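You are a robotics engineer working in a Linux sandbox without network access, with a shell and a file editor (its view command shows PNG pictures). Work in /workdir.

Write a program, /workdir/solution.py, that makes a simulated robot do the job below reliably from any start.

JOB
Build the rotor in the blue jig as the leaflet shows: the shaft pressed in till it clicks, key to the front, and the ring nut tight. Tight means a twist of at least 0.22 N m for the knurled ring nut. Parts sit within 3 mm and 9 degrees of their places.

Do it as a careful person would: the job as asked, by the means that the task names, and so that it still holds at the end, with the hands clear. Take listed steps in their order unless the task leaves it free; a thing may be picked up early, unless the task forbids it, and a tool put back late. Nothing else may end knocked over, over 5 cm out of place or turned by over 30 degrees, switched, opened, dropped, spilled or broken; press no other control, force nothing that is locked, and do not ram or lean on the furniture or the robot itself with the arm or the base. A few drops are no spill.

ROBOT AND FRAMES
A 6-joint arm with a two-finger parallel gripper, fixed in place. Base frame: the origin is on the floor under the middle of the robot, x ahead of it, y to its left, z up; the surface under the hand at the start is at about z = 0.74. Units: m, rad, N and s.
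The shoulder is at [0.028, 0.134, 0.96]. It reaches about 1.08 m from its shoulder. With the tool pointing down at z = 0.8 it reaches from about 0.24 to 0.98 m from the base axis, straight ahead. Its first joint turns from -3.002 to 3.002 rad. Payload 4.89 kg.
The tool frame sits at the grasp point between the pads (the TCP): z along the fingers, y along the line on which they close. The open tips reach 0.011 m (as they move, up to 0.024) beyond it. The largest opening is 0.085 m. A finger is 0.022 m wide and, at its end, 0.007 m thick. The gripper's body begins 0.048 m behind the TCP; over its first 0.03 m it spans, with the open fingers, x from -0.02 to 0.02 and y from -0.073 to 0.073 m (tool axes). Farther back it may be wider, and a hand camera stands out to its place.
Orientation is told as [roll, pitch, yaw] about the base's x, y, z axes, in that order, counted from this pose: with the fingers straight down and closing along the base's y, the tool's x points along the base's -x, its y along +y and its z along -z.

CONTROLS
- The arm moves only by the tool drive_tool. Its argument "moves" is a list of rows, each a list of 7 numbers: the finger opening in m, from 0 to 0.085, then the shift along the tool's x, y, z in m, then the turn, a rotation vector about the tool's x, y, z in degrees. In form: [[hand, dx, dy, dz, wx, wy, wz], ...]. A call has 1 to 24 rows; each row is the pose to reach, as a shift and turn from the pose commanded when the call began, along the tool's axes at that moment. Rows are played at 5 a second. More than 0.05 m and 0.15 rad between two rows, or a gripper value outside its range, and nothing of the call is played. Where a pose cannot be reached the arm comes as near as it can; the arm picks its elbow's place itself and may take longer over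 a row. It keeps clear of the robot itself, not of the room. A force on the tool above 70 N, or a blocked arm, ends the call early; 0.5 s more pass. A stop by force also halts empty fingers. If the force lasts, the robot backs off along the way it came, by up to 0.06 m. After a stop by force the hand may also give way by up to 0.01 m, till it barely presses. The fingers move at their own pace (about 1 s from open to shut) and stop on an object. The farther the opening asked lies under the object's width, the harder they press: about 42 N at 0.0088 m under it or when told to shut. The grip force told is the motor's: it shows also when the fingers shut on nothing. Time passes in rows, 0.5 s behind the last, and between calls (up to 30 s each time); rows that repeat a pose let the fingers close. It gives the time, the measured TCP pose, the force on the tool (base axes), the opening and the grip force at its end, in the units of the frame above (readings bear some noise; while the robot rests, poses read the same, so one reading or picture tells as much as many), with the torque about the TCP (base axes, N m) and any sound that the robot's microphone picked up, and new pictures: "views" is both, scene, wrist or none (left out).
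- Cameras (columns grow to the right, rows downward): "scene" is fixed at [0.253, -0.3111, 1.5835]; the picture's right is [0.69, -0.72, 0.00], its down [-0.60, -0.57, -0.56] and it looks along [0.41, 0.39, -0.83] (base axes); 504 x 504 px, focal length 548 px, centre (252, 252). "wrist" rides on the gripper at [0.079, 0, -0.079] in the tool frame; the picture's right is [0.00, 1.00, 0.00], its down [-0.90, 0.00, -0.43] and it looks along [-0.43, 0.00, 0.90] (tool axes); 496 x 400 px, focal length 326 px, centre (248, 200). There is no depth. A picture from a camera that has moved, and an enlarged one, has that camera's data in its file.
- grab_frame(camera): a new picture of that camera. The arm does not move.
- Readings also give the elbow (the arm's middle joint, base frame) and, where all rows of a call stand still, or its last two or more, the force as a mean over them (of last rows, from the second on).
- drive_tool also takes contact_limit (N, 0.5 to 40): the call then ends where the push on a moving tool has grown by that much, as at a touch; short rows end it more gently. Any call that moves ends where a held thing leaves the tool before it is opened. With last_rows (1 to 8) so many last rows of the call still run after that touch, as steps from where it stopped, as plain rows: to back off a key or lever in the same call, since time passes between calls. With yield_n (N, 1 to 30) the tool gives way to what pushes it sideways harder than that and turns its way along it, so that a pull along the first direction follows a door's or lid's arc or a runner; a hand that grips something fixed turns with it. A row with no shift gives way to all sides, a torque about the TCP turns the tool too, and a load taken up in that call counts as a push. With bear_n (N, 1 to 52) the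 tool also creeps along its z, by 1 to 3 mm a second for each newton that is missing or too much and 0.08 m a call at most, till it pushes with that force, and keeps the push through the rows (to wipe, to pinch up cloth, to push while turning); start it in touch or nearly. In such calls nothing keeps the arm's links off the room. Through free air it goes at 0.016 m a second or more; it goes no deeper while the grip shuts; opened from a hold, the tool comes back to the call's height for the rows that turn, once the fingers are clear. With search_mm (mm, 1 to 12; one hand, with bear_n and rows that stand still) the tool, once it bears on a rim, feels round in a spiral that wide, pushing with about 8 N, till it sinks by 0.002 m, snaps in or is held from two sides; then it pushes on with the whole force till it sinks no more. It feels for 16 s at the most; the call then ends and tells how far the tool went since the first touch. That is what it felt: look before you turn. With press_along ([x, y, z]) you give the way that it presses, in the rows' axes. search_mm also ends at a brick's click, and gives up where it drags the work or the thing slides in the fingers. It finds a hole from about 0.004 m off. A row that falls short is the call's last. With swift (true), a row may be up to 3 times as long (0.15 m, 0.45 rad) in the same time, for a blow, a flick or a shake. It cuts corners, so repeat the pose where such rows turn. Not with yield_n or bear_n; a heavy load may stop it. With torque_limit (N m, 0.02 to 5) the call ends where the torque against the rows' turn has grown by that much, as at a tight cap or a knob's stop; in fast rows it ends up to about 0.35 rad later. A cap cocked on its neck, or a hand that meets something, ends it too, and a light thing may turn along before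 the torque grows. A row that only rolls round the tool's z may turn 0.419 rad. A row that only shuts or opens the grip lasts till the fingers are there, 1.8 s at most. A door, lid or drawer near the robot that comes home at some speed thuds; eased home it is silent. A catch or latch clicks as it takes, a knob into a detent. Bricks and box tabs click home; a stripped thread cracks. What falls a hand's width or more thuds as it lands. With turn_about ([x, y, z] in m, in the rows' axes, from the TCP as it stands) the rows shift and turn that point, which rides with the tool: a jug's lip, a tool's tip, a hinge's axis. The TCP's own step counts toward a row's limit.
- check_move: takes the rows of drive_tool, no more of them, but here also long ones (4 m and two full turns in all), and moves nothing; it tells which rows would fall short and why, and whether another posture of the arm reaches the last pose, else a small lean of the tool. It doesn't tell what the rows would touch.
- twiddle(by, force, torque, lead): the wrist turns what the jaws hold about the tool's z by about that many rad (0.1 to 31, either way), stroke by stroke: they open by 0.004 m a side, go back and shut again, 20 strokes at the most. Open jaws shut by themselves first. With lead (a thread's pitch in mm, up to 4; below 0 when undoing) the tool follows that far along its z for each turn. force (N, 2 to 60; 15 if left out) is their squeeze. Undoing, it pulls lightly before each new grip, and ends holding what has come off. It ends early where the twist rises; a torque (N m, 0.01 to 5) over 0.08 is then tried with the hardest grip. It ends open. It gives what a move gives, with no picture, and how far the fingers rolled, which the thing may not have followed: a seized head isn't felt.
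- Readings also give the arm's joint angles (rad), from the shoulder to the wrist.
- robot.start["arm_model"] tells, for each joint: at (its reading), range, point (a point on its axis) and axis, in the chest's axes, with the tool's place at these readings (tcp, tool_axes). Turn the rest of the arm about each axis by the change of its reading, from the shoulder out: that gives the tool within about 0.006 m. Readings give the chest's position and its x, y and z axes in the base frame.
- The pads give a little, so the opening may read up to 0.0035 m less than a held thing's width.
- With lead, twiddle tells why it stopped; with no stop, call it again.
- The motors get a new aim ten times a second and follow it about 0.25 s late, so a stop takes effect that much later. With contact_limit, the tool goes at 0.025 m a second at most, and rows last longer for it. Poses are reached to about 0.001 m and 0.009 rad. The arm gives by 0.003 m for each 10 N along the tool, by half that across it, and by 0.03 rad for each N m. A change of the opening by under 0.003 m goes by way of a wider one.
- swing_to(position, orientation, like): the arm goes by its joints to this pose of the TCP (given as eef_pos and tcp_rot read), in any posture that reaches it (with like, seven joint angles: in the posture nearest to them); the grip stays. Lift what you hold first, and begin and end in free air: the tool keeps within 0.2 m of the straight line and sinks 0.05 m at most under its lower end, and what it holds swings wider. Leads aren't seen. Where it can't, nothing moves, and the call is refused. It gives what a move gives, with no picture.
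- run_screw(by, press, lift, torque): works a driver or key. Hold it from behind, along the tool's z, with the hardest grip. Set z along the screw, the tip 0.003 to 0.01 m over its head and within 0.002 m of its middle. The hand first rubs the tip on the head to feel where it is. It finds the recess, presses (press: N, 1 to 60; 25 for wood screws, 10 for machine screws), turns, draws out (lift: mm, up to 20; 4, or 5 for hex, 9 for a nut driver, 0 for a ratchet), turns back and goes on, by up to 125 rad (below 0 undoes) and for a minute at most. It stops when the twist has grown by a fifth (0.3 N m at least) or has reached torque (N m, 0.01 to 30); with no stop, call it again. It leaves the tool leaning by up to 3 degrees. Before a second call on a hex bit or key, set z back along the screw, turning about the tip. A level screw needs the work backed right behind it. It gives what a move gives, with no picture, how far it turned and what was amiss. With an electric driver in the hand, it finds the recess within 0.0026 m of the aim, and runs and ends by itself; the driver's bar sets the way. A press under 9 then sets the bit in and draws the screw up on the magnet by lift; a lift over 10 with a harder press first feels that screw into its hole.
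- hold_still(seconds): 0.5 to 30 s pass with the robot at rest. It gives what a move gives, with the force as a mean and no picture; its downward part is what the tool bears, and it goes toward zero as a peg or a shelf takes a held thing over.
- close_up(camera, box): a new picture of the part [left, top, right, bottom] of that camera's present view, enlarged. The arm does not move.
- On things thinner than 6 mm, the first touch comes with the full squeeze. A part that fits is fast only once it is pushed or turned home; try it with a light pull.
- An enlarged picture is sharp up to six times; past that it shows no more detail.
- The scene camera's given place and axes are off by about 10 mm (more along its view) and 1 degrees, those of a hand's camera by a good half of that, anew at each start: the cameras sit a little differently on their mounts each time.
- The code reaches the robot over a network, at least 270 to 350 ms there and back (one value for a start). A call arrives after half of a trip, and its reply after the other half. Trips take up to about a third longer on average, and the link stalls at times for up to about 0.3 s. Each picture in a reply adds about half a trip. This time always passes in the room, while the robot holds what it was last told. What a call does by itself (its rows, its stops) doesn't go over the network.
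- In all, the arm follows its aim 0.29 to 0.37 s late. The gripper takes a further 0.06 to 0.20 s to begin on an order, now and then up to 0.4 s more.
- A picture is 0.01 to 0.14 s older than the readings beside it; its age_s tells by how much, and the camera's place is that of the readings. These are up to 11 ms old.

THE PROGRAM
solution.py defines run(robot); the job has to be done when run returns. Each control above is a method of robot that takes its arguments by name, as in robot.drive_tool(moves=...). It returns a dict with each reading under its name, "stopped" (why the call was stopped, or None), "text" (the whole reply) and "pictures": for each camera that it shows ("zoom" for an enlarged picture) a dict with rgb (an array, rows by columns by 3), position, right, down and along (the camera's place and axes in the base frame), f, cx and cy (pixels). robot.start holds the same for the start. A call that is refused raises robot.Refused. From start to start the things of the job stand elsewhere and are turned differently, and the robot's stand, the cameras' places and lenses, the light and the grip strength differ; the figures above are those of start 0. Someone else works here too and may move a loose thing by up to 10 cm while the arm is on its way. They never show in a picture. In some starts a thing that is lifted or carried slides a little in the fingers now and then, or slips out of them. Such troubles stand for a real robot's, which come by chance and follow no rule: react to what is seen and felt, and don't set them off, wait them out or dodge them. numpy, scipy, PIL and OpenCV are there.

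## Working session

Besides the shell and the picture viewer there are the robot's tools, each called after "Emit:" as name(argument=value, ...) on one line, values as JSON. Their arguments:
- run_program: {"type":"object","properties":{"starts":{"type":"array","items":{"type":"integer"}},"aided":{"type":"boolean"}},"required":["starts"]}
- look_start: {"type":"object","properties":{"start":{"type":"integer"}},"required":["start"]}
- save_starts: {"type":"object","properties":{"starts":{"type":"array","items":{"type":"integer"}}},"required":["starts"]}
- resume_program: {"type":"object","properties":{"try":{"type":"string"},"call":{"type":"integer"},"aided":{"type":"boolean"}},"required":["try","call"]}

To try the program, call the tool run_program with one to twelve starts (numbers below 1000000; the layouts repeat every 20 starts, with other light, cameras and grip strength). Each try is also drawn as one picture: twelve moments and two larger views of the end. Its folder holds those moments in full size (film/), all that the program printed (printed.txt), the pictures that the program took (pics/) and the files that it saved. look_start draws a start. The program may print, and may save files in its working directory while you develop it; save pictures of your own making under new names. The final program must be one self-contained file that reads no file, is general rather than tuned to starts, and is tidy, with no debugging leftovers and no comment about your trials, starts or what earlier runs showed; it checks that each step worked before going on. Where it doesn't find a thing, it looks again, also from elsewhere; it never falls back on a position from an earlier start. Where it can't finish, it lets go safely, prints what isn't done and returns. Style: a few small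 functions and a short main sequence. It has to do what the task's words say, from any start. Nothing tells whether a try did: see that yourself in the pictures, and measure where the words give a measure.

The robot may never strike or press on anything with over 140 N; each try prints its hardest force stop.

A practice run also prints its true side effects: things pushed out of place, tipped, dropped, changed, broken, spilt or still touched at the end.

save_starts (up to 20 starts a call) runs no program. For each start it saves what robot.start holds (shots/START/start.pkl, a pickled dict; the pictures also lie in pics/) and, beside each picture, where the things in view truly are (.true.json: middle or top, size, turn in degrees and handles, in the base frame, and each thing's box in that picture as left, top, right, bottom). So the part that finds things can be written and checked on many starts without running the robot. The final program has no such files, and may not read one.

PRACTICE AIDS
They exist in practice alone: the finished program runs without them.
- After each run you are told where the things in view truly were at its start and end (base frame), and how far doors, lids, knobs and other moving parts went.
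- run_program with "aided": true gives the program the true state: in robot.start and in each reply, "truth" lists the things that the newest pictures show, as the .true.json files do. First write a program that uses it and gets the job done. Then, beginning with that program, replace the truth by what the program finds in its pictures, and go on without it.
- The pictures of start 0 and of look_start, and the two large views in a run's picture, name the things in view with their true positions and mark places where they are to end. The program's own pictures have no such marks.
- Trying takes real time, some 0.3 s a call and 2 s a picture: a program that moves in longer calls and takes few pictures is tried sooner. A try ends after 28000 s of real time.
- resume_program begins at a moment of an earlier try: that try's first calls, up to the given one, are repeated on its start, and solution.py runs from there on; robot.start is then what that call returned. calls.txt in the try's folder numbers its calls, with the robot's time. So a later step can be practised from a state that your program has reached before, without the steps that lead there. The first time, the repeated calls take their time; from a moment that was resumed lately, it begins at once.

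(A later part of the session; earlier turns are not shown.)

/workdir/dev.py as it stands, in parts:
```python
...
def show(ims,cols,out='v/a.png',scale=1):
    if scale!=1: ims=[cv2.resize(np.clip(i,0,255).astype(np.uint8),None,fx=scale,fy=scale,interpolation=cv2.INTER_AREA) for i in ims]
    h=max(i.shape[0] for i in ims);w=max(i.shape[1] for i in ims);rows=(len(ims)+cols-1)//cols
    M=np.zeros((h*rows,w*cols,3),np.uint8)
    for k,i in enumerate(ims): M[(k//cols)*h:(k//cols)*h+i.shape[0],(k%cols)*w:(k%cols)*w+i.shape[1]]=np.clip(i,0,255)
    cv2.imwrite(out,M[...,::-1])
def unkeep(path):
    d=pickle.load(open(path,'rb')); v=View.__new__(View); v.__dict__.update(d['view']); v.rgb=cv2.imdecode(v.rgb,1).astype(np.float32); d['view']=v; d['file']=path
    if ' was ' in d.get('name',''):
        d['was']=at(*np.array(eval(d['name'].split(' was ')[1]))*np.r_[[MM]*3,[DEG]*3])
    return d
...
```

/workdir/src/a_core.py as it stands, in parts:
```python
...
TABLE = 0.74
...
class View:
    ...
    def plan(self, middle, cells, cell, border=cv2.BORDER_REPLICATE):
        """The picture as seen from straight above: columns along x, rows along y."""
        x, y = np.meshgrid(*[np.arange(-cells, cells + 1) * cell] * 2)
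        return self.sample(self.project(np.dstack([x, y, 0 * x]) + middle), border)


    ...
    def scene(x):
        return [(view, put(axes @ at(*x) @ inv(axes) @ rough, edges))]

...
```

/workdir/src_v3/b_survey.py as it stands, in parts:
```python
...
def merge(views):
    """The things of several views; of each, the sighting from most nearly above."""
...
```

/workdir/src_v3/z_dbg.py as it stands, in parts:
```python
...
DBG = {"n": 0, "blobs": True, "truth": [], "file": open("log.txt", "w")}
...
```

```bash
cd /workdir && cat dev.py t31.py t32.py harness/inject.py harness/collect.py; ls runs; nproc; free -g
```

```text
import json,glob,pickle,sys,time
from PIL import Image
exec(''.join(open(f).read() for f in sorted(glob.glob('/workdir/src/*.py'))))
np.set_printoptions(precision=3,suppress=True,linewidth=160)
def pic(path):
    d=json.load(open(path[:-4]+'.json')); d['rgb']=np.array(Image.open(path).convert('RGB')); return d
def draw(v,E,k=1):
    im=cv2.resize(v.rgb.clip(0,255).astype(np.uint8),None,fx=k,fy=k,interpolation=cv2.INTER_CUBIC)
    for u in v.project(E[:,:3]): cv2.circle(im,tuple(np.round(((u+.5)*k-.5)*8).astype(int).tolist()),8,(255,0,0),-1,cv2.LINE_AA,3)
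    return im
def show(ims,cols,out='v/a.png',scale=1):
    if scale!=1: ims=[cv2.resize(np.clip(i,0,255).astype(np.uint8),None,fx=scale,fy=scale,interpolation=cv2.INTER_AREA) for i in ims]
    h=max(i.shape[0] for i in ims);w=max(i.shape[1] for i in ims);rows=(len(ims)+cols-1)//cols
    M=np.zeros((h*rows,w*cols,3),np.uint8)
    for k,i in enumerate(ims): M[(k//cols)*h:(k//cols)*h+i.shape[0],(k%cols)*w:(k%cols)*w+i.shape[1]]=np.clip(i,0,255)
    cv2.imwrite(out,M[...,::-1])
def unkeep(path):
    d=pickle.load(open(path,'rb')); v=View.__new__(View); v.__dict__.update(d['view']); v.rgb=cv2.imdecode(v.rgb,1).astype(np.float32); d['view']=v; d['file']=path
    if ' was ' in d.get('name',''):
        d['was']=at(*np.array(eval(d['name'].split(' was ')[1]))*np.r_[[MM]*3,[DEG]*3])
    return d
def load_run(run,key=''):
    out=[unkeep(f) for f in sorted(glob.glob(f'/workdir/runs/{run}/fit*.pkl'))]
    return [d for d in out if d['name'].startswith(key)]
from dev import *
import re
def hull_edges(corners):
    corners=np.array(corners,float)
    def edges(eye):
        toward = Rotation.align_vectors([[0, 0, 1]], [eye / MM - corners.mean(0)])[0].apply(corners - eye / MM)
        hull = corners[cv2.convexHull((toward[:, :2] / toward[:, 2:]).astype(np.float32), returnPoints=False).ravel()]
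        return np.vstack([line(a, b, int(norm(a - b))) for a, b in zip(hull, np.roll(hull, 1, axis=0))])
    return edges
def posed(edges,pose):
    return lambda eye: put(pose, edges((inv(pose)@np.r_[eye,1])[:3]))
prof=[(3.6,0),(5,-3),(5,-22),(5.6,-32),(7,-34),(7,-85),(12,-85),(12,-91),(7,-91),(7,-110)]
pts=[(0,r,z) for r,z in prof]; pts=pts+[(0,-r,z) for _,r,z in pts[::-1]]+pts[:1]
def shaft_side(eye):
    return put(at(yaw=np.arctan2(eye[1],eye[0])),np.vstack([line(a,b,1+int(norm(np.subtract(a,b))/2.5)) for a,b in zip(pts,pts[1:])]))
LS=SHAFT._replace(name='lying shaft',width=0.014,height=0.016,frame=(0,0.06),edges=posed(shaft_side,at(z=-0.007,pitch=95*DEG)@at(z=0.0555)))
FM=MAGNET._replace(name='flat magnet',height=0.005,edges=posed(magnet_edges,at(0.0175,0,-0.0025,pitch=90*DEG)))
EM=MAGNET._replace(name='edge magnet',height=0.018,edges=posed(magnet_edges,at(0.0175,0,-0.009,roll=90*DEG)@at(pitch=90*DEG)))
UM=MAGNET._replace(name='end magnet',edges=posed(magnet_edges,at(yaw=90*DEG)))
knurl=hull_edges([(17*np.cos(a),y,17*np.sin(a)-17) for a in np.arange(16)*np.pi/8 for y in (-5.5,5.5)])
RN=NUT._replace(name='rim nut',height=0.034,period=2*np.pi,edges=lambda eye: np.vstack([knurl(eye),line((-9,7.5,-17),(9,7.5,-17),14)]))
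FALLEN={SHAFT.name:[LS],MAGNET.name:[FM,EM,UM],NUT.name:[NUT,RN],RING.name:[RING],PACK.name:[PACK],BEARING.name:[BEARING]}
def drops():
    for f in sorted(glob.glob('runs/011_*/drop*.pkl')):
        d=unkeep(f)
        key={'shaft':'shaft','end ring':'end ring','lamination pack':'pack','magnet':'magnet','ring nut':'nut','ball bearing':'bearing'}[d['part']]
        if key not in d['truth']['name'] or d['truth']['centre'][2]<0.7: continue
        n=re.search(r'drop(\d+)',f).group(1)
        d['views']=[unkeep(f[:f.index('drop')]+f'survey{n}_{k}.pkl')['view'] for k in range(3)]
        txt=open(f[:f.index('drop')]+'log.txt').read()
        d['jig']=np.array(eval(re.search(r' jig (\[.*?\]) rms',txt).group(1))[:2])*MM
        yield d
def candidates(name,views,things):
    pts=np.vstack([t.points for t in things if t.kind!='wall'])[:,:2]
    out=[]
    for tile in np.unique(np.round(pts/0.05),axis=0)*0.05:
        view=min(views,key=lambda v:norm(v.eye[:2]-tile))
        for shape in FALLEN[name]:
            step=(5 if shape is LS else 10)*DEG
            g=[at(*tile,TABLE+shape.height+0.003,yaw=a) for a in np.arange(0,shape.period+DEG,step)]
            pose,score=match(view.toned(shape.tone),shape.edges,g,0.027,MM)
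            out.append((score,shape,pose))
    out.sort(key=lambda c:-c[0])
    return out
if __name__=='__main__':
    DBG['blobs']=False
    seen={}
    for d in drops():
        t=d['truth']; c=np.array(t['centre'])
        if t['tilt'] in (0,180) and t['foot_top_z'][0]<0.7405 and d['part'] not in ('magnet',):
            seen[d['part']]=seen.get(d['part'],0)+1
            if seen[d['part']]>2: continue
        t0=time.time()
        cs=candidates(d['part'],d['views'],merge(d['views']))
        tr=[np.array(x['centre'][:2]) for v in d['views'] for x in v.truth if x['name']==t['name']]
        hit=[k for k,cc in enumerate(cs) if norm(cc[2][:2,3]-c[:2])<0.012]
        false=[cc for cc in cs if min(norm(cc[2][:2,3]-p) for p in tr)>0.02]
        k=hit[0] if hit else -1
        print(d['file'][14:],d['part'],t['tilt'],'z%.3f'%c[2],'rank',k,cs[k][1].name,'%.2f'%cs[k][0],'err',((cs[k][2][:2,3]-c[:2])*1000).round(0),'false',[(f[1].name[:4],round(f[0],2),((f[2][:2,3]-d['jig'])*1000).round().astype(int).tolist()) for f in false[:2]],'%.0fs'%(time.time()-t0),flush=True)
from t31 import *
DBG['blobs']=False
def darkness(view,shape,pose):
    e=put(pose,shape.edges(view.eye_in(pose)))[:,:3]
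    inner=0.65*e+0.35*e.mean(0)
    return np.median(view.sample(view.project(inner)[None]).max(2))/np.median(view.rgb[...,1])
ims=[];seen={}
for d in drops():
    t=d['truth']; c=np.array(t['centre']); v=d['view']
    if t['tilt'] in (0,180) and t['foot_top_z'][0]<0.7405 and d['part'] not in ('magnet',):
        seen[d['part'],t['tilt']]=seen.get((d['part'],t['tilt']),0)+1
        if seen[d['part'],t['tilt']]>1: continue
    res=[]
    t0=time.time()
    for shape in FALLEN[d['part']]:
        g=[at(*(c[:2]+(0.003,-0.002)),TABLE+shape.height+z,yaw=a) for z in (0,0.01,0.02) for a in np.arange(0,shape.period+DEG,4*DEG)]
        sh=shape._replace(slop=0.6*MM)
        pose,share=locate(v,sh,g,0.012,FREE)
        _,score=match(v.toned(shape.tone),shape.edges,[pose],MM)
        res.append((share,score,shape,pose))
    res.sort(key=lambda r:-r[0]*r[1])
    share,score,shape,pose=res[0]
    print(d['file'][14:],t['tilt'],'z%.3f'%c[2],'|',shape.name,'sh %.2f sc %.2f'%(share,score),'dark %.2f'%darkness(v,shape,pose),'err',((pose[:3,3]-c-(0,0,shape.height/2))*1000).round(1),'lean %.0f'%(lean(pose)/DEG),[(r[2].name[:4],round(float(r[0]),2),round(float(r[1]),2)) for r in res[1:]],'%.1fs'%(time.time()-t0),flush=True)
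    ims.append(draw(v,put(pose,shape.edges(v.eye_in(pose)))))
show(ims,6,scale=0.5)


import random
class Dropper:
    """Practice only: opens the fingers in mid-carry."""
    def __init__(self, robot):
        self.robot, self.armed, self.rng = robot, False, random.Random(int(abs(float(np.sum(robot.start["pictures"]["wrist"]["rgb"], dtype=np.int64)))))
    def __getattr__(self, name):
        return getattr(self.robot, name)
    def drive_tool(self, moves, **kw):
        if self.armed and len(moves) > 5 and moves[0][0] == 0 and "contact_limit" not in kw and moves[1][3] < -0.01:
            self.armed = False
            k = self.rng.randint(2, len(moves) - 1)
            rows = [list(r) for r in moves[:k + 4]]
            for r in rows[k:]:
                r[0] = self.width + 0.012
            reply = dict(self.robot.drive_tool(moves=rows))
            reply["stopped"] = "the held thing left the tool (INJECTED at row %d of %d)" % (k, len(moves))
            return reply
        reply = self.robot.drive_tool(moves=moves, **kw)
        self.width = reply["grip_width"]
        return reply


def run(robot):
    robot = Dropper(robot)
    cell = Cell(robot)
    arm = cell.arm
    calibrate(cell)
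    DBG["blobs"] = False
    def drop(part, seat):
        try:
            pose = find(cell, part)
            before = {tuple(t["centre"]) for v in cell.survey() for t in v.truth}
            robot.armed = True
            held = pick(cell, part, pose, seat)
            if held is None: return
            goal = over(cell, part, seat) @ inv(held)
            arm.travel(goal, goal[2, 3] + 0.01)
        except Slipped:
            pass
        except Unfinished:
            return
        robot.armed = False
        where = arm.pose[:3, 3].copy()
        arm.taken_at = None
        robot.hold_still(seconds=2)
        views = cell.survey()
        new = {tuple(t["centre"]): t for v in views for t in v.truth if all(norm(np.subtract(t["centre"], b)) > 0.0015 for b in before)}
        log("DROP", part.name, "at", where.round(3).tolist(), "jig", cell.middle.round(3).tolist(), "survey", DBG["s"], list(new.values()))
        print("DROP", part.name, [(np.round(np.array(t["centre"]) - np.r_[cell.middle, TABLE], 3).tolist(), t["tilt"]) for t in new.values()])
        for k, t in enumerate(new.values()):
            goal = arm.facing(np.r_[t["centre"][:2], TABLE], 0.30, pitch=25 * DEG)
            if t["centre"][0] < cell.middle[0] + 0.11:
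                arm.travel(goal, goal[2, 3], OPEN)
                v = arm.look(np.array(t["centre"]), 0.075 if part is SHAFT else 0.05)
                keep(f"drop{DBG['s']:02d}_{k}", v, truth=t, part=part.name, where=where)
        cell.things = [t for t in cell.things if all(norm(t.place - n[:2]) > 0.012 or t.kind in ("jig", "tray", "stand") for n in new)]
    J = cell.jig
    if robot.rng.random() < 0.5:
        drop(SHAFT, J @ at(z=SHAFT_RISE))
        for part in RING, PACK, NUT, BEARING, PACK, RING, RING, PACK, NUT, BEARING:
            drop(part, J @ at(z=0.02))
    else:
        fit_shaft(cell); stack(cell, RING); stack(cell, PACK); stack(cell, PACK)
        for slot in SLOTS:
            drop(MAGNET, J @ at(z=0.049) @ slot)
        for part in RING, NUT, BEARING, NUT, BEARING:
            drop(part, J @ at(z=0.06))
    arm.travel(raised(arm.pose, 1.05), 1.05, OPEN)
002_start0
003_start0
004_start0
005_start0
006_start0
007_start0
008_start1
008_start2
008_start3
008_start4
009_start5
009_start6
009_start7
009_start8
010_start5
010_start6
010_start7
010_start8
011_start10
011_start11
011_start12
011_start13
011_start14
011_start15
011_start16
011_start9
2
               total        used        free      shared  buff/cache   available
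Mem:               3           0           3           0           0           3
Swap:              0           0           0
```

View /workdir/start0/pics/000_scene.png

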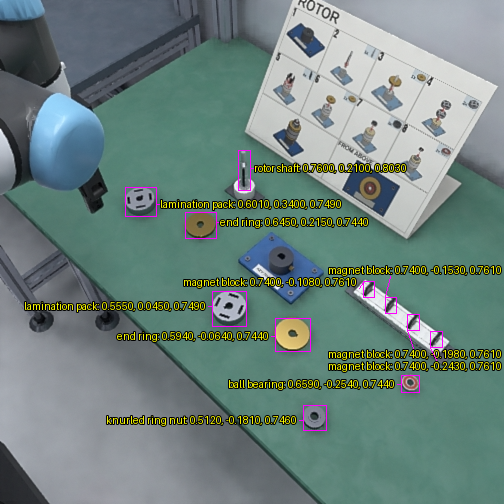

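```bash
cd /workdir && for s in 5 7; do echo == $s; grep -n -A22 "held ring nut" runs/010_start$s/log.txt | cut -c1-330 | head -30; done; grep -h -B1 "left the tool" runs/00[7-9]_*/log.txt runs/010_*/log.txt | cut -c1-110
```

```text
== 5
249:fit051 held ring nut [-0.6, -0.3, -13.1, 0.0, -0.5, 0.0] was [-2.2, 0.0, -11.5, -0.1, -0.1, 0.0]: [630.0, -112.2, 886.1, 0.1, -0.3, 0.0] share 0.78 TRUE [629.0, -111.0, 882.0] top 888 yaw 86.0 tilt 0
250-   t=329.9 [631.0, -110.3, 900.1, -0.1, 0.6, 0.0] F[-0.3, 0.0, -0.6] M[-0.02, 0.01, 0.0] w=33.9 g=35.8  
251-at mouth [-0.2  -0.16  1.03  0.01]
252-   t=333.3 [631.4, -110.5, 871.0, -0.1, 0.5, 0.0] F[0.4, 0.4, -0.1] M[-0.01, -0.01, 0.03] w=33.9 g=35.8 stopped in row 12: the force on the tool changed by as much as was asked; the commanded po 
253-short by 9.0 [-0.65  0.04 30.13  0.01]
254-   t=402.9 [629.8, -110.5, 867.4, -0.1, -0.7, 180.0] F[0.8, -0.4, -0.4] M[-0.03, -0.01, -0.01] w=50.7 g=0.1  {'fingers rolled': 18.85, 'strokes': 7}
255-   t=468.9 [630.6, -110.5, 864.8, -0.1, -0.2, 179.8] F[0.3, -0.7, 0.4] M[0.02, 0.0, 0.0] w=50.7 g=0.1  {'fingers rolled': 15.708, 'strokes': 6}
256-   t=506.1 [630.2, -110.3, 864.9, -0.3, 0.5, -29.1] F[0.5, 0.0, 0.6] M[0.01, -0.02, -0.01] w=50.7 g=0.1 the twist at the wrist rose to the torque asked for {'fingers rolled': 3.578, 'strokes': 4}
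257-   t=507.9 [630.3, -110.2, 864.9, 0.1, 0.2, 0.3] F[0.6, 0.5, 0.8] M[0.0, -0.02, 0.0] w=50.7 g=0.0  
258-   t=509.7 [630.3, -110.5, 865.1, 0.1, 0.1, 0.2] F[0.3, -1.5, -0.3] M[0.0, 0.0, -0.04] w=33.6 g=36.2  
259-   t=511.3 [630.4, -110.5, 865.1, 0.1, 0.1, -0.2] F[0.1, -0.9, 0.3] M[-0.03, -0.01, -0.11] w=34.0 g=36.3 stopped in row 4: the torque grew by the amount asked; the commanded pose is now the measu 
260-proof t: 511.3 | eef_pos: [0.6301, -0.1098, 0.8651] | tcp_rot: [0.002, 0.002, -0.003] | force: [0.1, -0.9, 0.3] | moment: [-0.03, -0.01, -0.11] | grip_width: 0.034 | grasp_force: 36.3 | joint angles: [-0.424, 0.387, 0.0, 1.862, 2.246, 1.571, -0.419] | elbow: [0.2076, -0.0595, 1.3533] | joints allow a turn about the tool's z 
261-   t=512.9 [630.4, -110.5, 865.1, 0.1, 0.1, -0.2] F[-0.5, 0.1, -0.1] M[-0.02, -0.01, 0.01] w=45.5 g=0.1  
262-   t=515.0 [629.2, -110.3, 914.9, 0.1, 0.0, 0.3] F[0.4, 0.3, 0.9] M[0.0, -0.04, -0.01] w=45.5 g=0.1  
263-fit052 seated ring nut [-0.3, -0.3, -1.1, 0.0, 0.0, -0.0]: [630.3, -110.5, 847.8, 0.0, -0.0, -179.8] share 0.78 TRUE [630.0, -110.0, 843.0] top 849 yaw 70.0 tilt 0
264-   t=519.6 [764.0, -378.9, 914.8, -0.1, -0.1, -0.1] F[-0.4, -0.8, 0.3] M[0.01, -0.01, -0.02] w=84.8 g=0.0  
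265-fit053 find ball bearing: [761.7, -378.5, 748.0, 0.0, -0.0, -0.0] share 1.00 TRUE [762.0, -377.0, 744.0] top 748 yaw -118.0 tilt 0
266-grip [761.7, -378.5, 765.1, 0.0, 0.0, 0.0] clearance 0.042
267-   t=523.2 [760.3, -376.6, 785.4, 0.1, 0.2, -0.1] F[-0.3, -0.9, 0.8] M[-0.04, -0.01, 0.02] w=38.1 g=0.1  
268-fit054 near ball bearing: [761.5, -378.4, 748.0, -0.0, -0.0, -0.0] share 1.00 TRUE [762.0, -377.0, 744.0] top 748 yaw -118.0 tilt 0
269-   t=525.7 [762.0, -379.0, 763.9, 0.0, 0.1, -0.1] F[0.7, 1.0, -0.1] M[-0.01, -0.03, -0.03] w=38.1 g=0.0  
270-   t=527.5 [762.0, -379.0, 763.9, 0.0, 0.1, -0.1] F[0.1, 0.6, -0.4] M[0.01, 0.0, -0.01] w=26.1 g=35.7  
271-   t=531.3 [628.4, -111.3, 899.7, 0.2, 0.1, 0.3] F[-0.6, -0.1, 0.0] M[0.03, 0.0, -0.02] w=26.1 g=36.0  
== 7
299:fit055 held ring nut [1.3, -0.1, -18.3, 0.1, -0.9, -0.1] was [-0.4, 0.0, -13.5, 0.2, 0.0, -0.1]: [681.5, -11.4, 881.4, -0.1, -0.9, -0.0] share 0.72 TRUE [680.0, -12.0, 877.0] top 883 yaw 53.0 tilt 0
300:fit056 held ring nut [1.3, -0.1, -18.4, 0.1, -0.9, -0.1] was [-0.4, 0.0, -13.5, 0.2, 0.0, -0.1]: [681.5, -11.4, 881.4, -0.1, -0.9, -0.0] share 0.72 TRUE [680.0, -12.0, 877.0] top 883 yaw 53.0 tilt 0
301-   t=394.5 [679.7, -9.3, 906.5, 0.1, 0.7, 0.1] F[0.0, -1.2, -1.4] M[0.0, -0.01, -0.01] w=33.4 g=27.0  
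302-at mouth [-0.3  -0.06 -0.12 -1.95]
303-   t=398.2 [680.4, -9.3, 876.2, 0.0, 0.6, 0.0] F[0.2, 0.3, 0.8] M[-0.06, -0.05, -0.03] w=33.4 g=26.6 stopped in row 14: the force on the tool changed by as much as was asked; the commanded po 
304-short by 8.9 [-1.06  0.01 30.18  0.05]
305-   t=466.1 [680.9, -9.4, 871.5, -1.1, -0.3, -159.2] F[-0.7, 1.0, 0.0] M[0.04, -0.01, 0.0] w=51.1 g=0.0  {'fingers rolled': 18.5, 'strokes': 7}
306-   t=533.2 [680.9, -9.8, 869.4, -1.0, -0.3, -168.8] F[-1.0, -1.1, -0.4] M[0.03, 0.01, 0.02] w=51.1 g=0.0  {'fingers rolled': 15.882, 'strokes': 6}
307-   t=551.9 [681.5, -9.3, 874.9, 0.6, -0.1, 11.2] F[0.1, 0.6, 0.4] M[-0.01, 0.02, 0.03] w=9.5 g=26.5 the grip shut on nothing {'fingers rolled': 0.0, 'strokes': 0}
308-   t=554.1 [681.4, -9.1, 874.1, -0.1, 0.0, 0.0] F[0.6, -0.4, -0.1] M[0.01, -0.02, 0.02] w=50.1 g=0.0  
309-   t=556.3 [681.3, -9.0, 874.4, -0.1, 0.0, 0.0] F[-1.4, 0.2, 1.1] M[-0.04, -0.02, 0.0] w=10.1 g=27.2  
310-   t=562.1 [681.4, -9.2, 874.4, 0.0, -0.1, -11.8] F[0.0, 0.3, -0.4] M[-0.03, 0.02, 0.09] w=9.6 g=27.3  
311-proof t: 562.1 | eef_pos: [0.681, -0.0097, 0.8744] | tcp_rot: [0.0, -0.002, -0.206] | force: [0.0, 0.3, -0.4] | moment: [-0.03, 0.02, 0.09] | grip_width: 0.0096 | grasp_force: 27.3 | joint angles: [-0.234, 0.452, 0.0, 1.733, 2.187, 1.571, -0.028] | elbow: [0.2405, -0.0353, 1.3426] | joints allow a turn about the tool's z of:
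312-   t=610.2 [680.2, -9.1, 874.4, -0.1, 0.1, -0.7] F[0.4, 0.3, -0.1] M[0.03, 0.0, 0.0] w=17.1 g=0.1 it turns too hard, or the strokes slip, at about 0.13 N m {'fingers rolled': 5.847, 'strokes': 7}
313-   t=612.1 [680.2, -9.1, 874.4, -0.1, 0.1, -0.2] F[-0.2, 0.5, 0.0] M[0.0, 0.01, 0.0] w=49.8 g=0.0  
314-   t=614.4 [680.2, -9.1, 874.4, -0.1, 0.1, -0.2] F[-0.3, 0.0, 0.0] M[0.01, -0.01, -0.01] w=9.9 g=27.2  
315-   t=620.2 [680.1, -9.1, 874.4, 0.1, -0.1, -11.5] F[3.1, 0.4, 0.3] M[0.0, -0.03, 0.07] w=9.5 g=26.7  
316-proof t: 620.2 | eef_pos: [0.6797, -0.0096, 0.8744] | tcp_rot: [0.002, -0.002, -0.201] | force: [3.1, 0.4, 0.3] | moment: [0.0, -0.03, 0.07] | grip_width: 0.0095 | grasp_force: 26.7 | joint angles: [-0.234, 0.449, 0.0, 1.738, 2.19, 1.569, -0.033] | elbow: [0.2418, -0.0355, 1.3415] | joints allow a turn about the tool's z of:
317-   t=667.6 [680.5, -9.1, 874.4, 0.0, -0.1, -1.1] F[-0.3, -0.3, -0.5] M[-0.03, 0.0, -0.05] w=17.3 g=0.0 it turns too hard, or the strokes slip, at about 0.13 N m {'fingers rolled': 5.847, 'strokes': 7}
318-   t=669.5 [680.5, -9.1, 874.4, 0.0, -0.1, 0.3] F[-0.2, 0.2, -0.4] M[-0.02, 0.01, -0.04] w=49.8 g=0.0  
319-   t=671.7 [680.5, -9.1, 874.4, 0.0, -0.1, 0.3] F[0.6, 0.5, 0.6] M[0.05, -0.01, 0.0] w=9.9 g=26.8  
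320-   t=677.5 [680.6, -9.1, 874.4, -0.1, -0.1, -11.7] F[-0.1, -0.7, 0.8] M[0.0, 0.0, 0.07] w=9.6 g=26.2  
321-proof t: 677.5 | eef_pos: [0.6802, -0.0096, 0.8744] | tcp_rot: [-0.002, -0.002, -0.204] | force: [-0.1, -0.7, 0.8] | moment: [0.0, 0.0, 0.07] | grip_width: 0.0096 | grasp_force: 26.2 | joint angles: [-0.232, 0.45, 0.0, 1.737, 2.189, 1.573, -0.03] | elbow: [0.2412, -0.0365, 1.3434] | joints allow a turn about the tool's z of:
322-   t=704.2 [680.5, -9.1, 874.3, 0.0, -0.1, -0.4] F[0.6, 0.7, 0.6] M[0.02, 0.04, -0.01] w=17.2 g=0.1 it turns too hard, or the strokes slip, at about 0.15 N m {'fingers rolled': 2.705, 'strokes': 4}
   t=320.9 [549.4, 30.1, 761.5, -0.3, -0.1, 15.1] F[0.2, 0.6, -0.2] M[-0.04, -0.01, 0.03] w=57.8 g=29.7  
   t=323.2 [553.0, 14.3, 908.1, -0.5, 0.0, 11.3] F[1.2, -0.8, -0.1] M[0.17, 0.06, -0.03] w=0.1 g=24.3 stopped 
--
   t=398.4 [537.3, -297.1, 764.8, -0.3, -0.2, -0.4] F[-0.6, -0.3, -0.2] M[-0.02, 0.0, -0.01] w=33.6 g=29.3  
   t=400.8 [545.9, -265.4, 909.9, -0.2, -0.3, -0.2] F[0.6, 2.1, 0.8] M[-0.24, 0.07, -0.01] w=0.0 g=23.5 stoppe
--
   t=85.1 [500.6, -108.6, 761.3, 0.0, -0.1, 54.7] F[-0.3, 1.1, 0.1] M[0.02, 0.02, 0.02] w=58.1 g=23.7  
   t=87.8 [514.2, -93.2, 906.1, -0.1, 0.1, 38.3] F[-0.5, 0.6, -0.2] M[-0.01, -0.02, -0.01] w=0.1 g=18.7 stoppe
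--
   t=320.4 [584.7, 69.9, 760.6, 0.0, -0.1, -30.4] F[1.0, 0.0, 0.2] M[0.0, 0.0, 0.01] w=57.8 g=41.3  
   t=323.0 [595.0, 39.0, 906.6, -0.1, -0.3, -16.5] F[-0.5, 0.1, -0.2] M[0.01, -0.02, -0.01] w=0.0 g=35.1 stopp
--
   t=125.0 [801.8, -14.7, 764.3, 0.1, -0.1, 69.9] F[0.4, 0.0, -0.5] M[0.01, -0.07, -0.02] w=57.6 g=26.1  
   t=127.3 [797.3, -16.0, 908.0, 0.1, 0.2, 62.8] F[-0.9, 0.7, -0.5] M[0.02, 0.03, 0.04] w=0.0 g=10.9 stopped i
--
   t=123.7 [410.6, 25.2, 763.5, -0.1, -0.2, 40.0] F[-0.2, 0.3, -0.2] M[0.07, 0.03, -0.04] w=58.2 g=34.3  
   t=126.0 [417.7, 27.9, 908.7, -0.2, -0.1, 37.1] F[-0.1, -1.0, 0.8] M[0.03, 0.02, 0.03] w=0.0 g=20.2 stopped 
--
   t=233.4 [639.9, -191.9, 789.1, -0.3, 0.0, 90.2] F[1.3, -0.6, 0.9] M[0.02, -0.03, 0.05] w=17.8 g=34.9  
   t=237.5 [596.0, 105.4, 919.3, -0.2, 0.1, 45.1] F[0.7, 0.0, -0.1] M[-0.02, -0.01, 0.01] w=0.2 g=27.6 stopped
--
   t=337.8 [640.2, -57.0, 789.4, 0.1, -0.1, -89.7] F[-0.2, -0.4, 0.3] M[0.01, -0.01, 0.03] w=18.0 g=34.7  
   t=340.9 [584.3, 62.2, 929.0, 0.1, -0.2, -56.8] F[-0.3, 0.9, 1.0] M[0.02, 0.02, 0.0] w=0.0 g=25.2 stopped in
```

```bash
cd /workdir && cat > t40.py <<'E'
from dev import *
from scipy.optimize import least_squares
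S=pickle.load(open('shots/0/start.pkl','rb'))
m=S['arm_model']; print(m)
for s in range(20):
    T=json.load(open(glob.glob(f'shots/{s}/pics/*scene.true.json')[0]))
    T=T if isinstance(T,list) else T['things']
    j=[t for t in T if 'jig' in t['name']]
    if s==0: print([t['name'] for t in T])
    J=np.array(j[0]['centre'][:2])
    D=np.array([t['centre'][:2] for t in T if any(w in t['name'] for w in('ring','pack','bearing'))])-J
    print(s,J,'dx',D[:,0].min().round(2),D[:,0].max().round(2),'dy',D[:,1].min().round(2),D[:,1].max().round(2))
E
python3 t40.py
cat > t41.py <<'E'
from dev import *
DBG['blobs']=False
ims=[]
for r in ['010_start5','010_start6','010_start7','010_start8','011_start10','011_start13']:
    vs=[unkeep(f'runs/{r}/survey02_{k}.pkl')['view'] for k in range(3)]
    th=merge(vs)
    J=[t.place for t in th if t.kind=='jig'][0]
    mid=np.r_[J,TABLE]
    im=vs[1].plan(mid,250,0.002,cv2.BORDER_CONSTANT).clip(0,255).astype(np.uint8).copy()
    for t in th:
        for p in t.points:
            u=np.round((p[:2]-J)/0.002+250).astype(int)
            if (0<=u).all() and (u<501).all(): im[u[1],u[0]]=(255,0,0) if t.kind=='wall' else (255,255,0)
    ims.append(im)
show(ims,3)
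E
python3 t41.py
```

```text
{'at': [0.23091, -0.07767, 0.0, 2.01394, 1.93627, 1.5708, 0.23091], 'range': [[-2.96706, 2.96706], [-1.65806, 1.95477], [0.0, 0.0], [0.03491, 2.86234], [-1.15192, 4.76475], [-2.96706, 2.96706], [-3.05433, 3.05433]], 'point': [[0.06, 0.0, 0.0], [0.0284, 0.1343, 0.0], [0.0284, 0.1343, 0.0], [0.0263, -0.0007, 0.4237], [0.3827, 0.083, 0.2836], [0.3536, 0.2067, 0.2836], [0.451, 0.2296, 0.1836]], 'axis': [[0.0, 0.0, 1.0], [-0.2288, 0.9735, 0.0], [0.0, 0.0, 0.0], [-0.2288, 0.9735, 0.0], [0.2288, -0.9735, 0.0], [-0.9735, -0.2288, -0.0001], [0.0001, 0.0, -1.0]], 'slides': [False, False, False, False, False, False, False], 'tcp': [0.451, 0.2296, 0.0416], 'tool_axes': [[-1.0, 0.0, -0.0001], [0.0, 1.0, 0.0], [0.0001, 0.0, -1.0]]}
['end ring', 'lamination pack', 'lamination pack', 'end ring', 'magnet block', 'magnet block', 'magnet block', 'magnet block', 'ball bearing', 'rotor shaft', 'knurled ring nut']Traceback (most recent call last):
  File "/workdir/t40.py", line 10, in <module>
    J=np.array(j[0]['centre'][:2])
               ~^^^
IndexError: list index out of range
```

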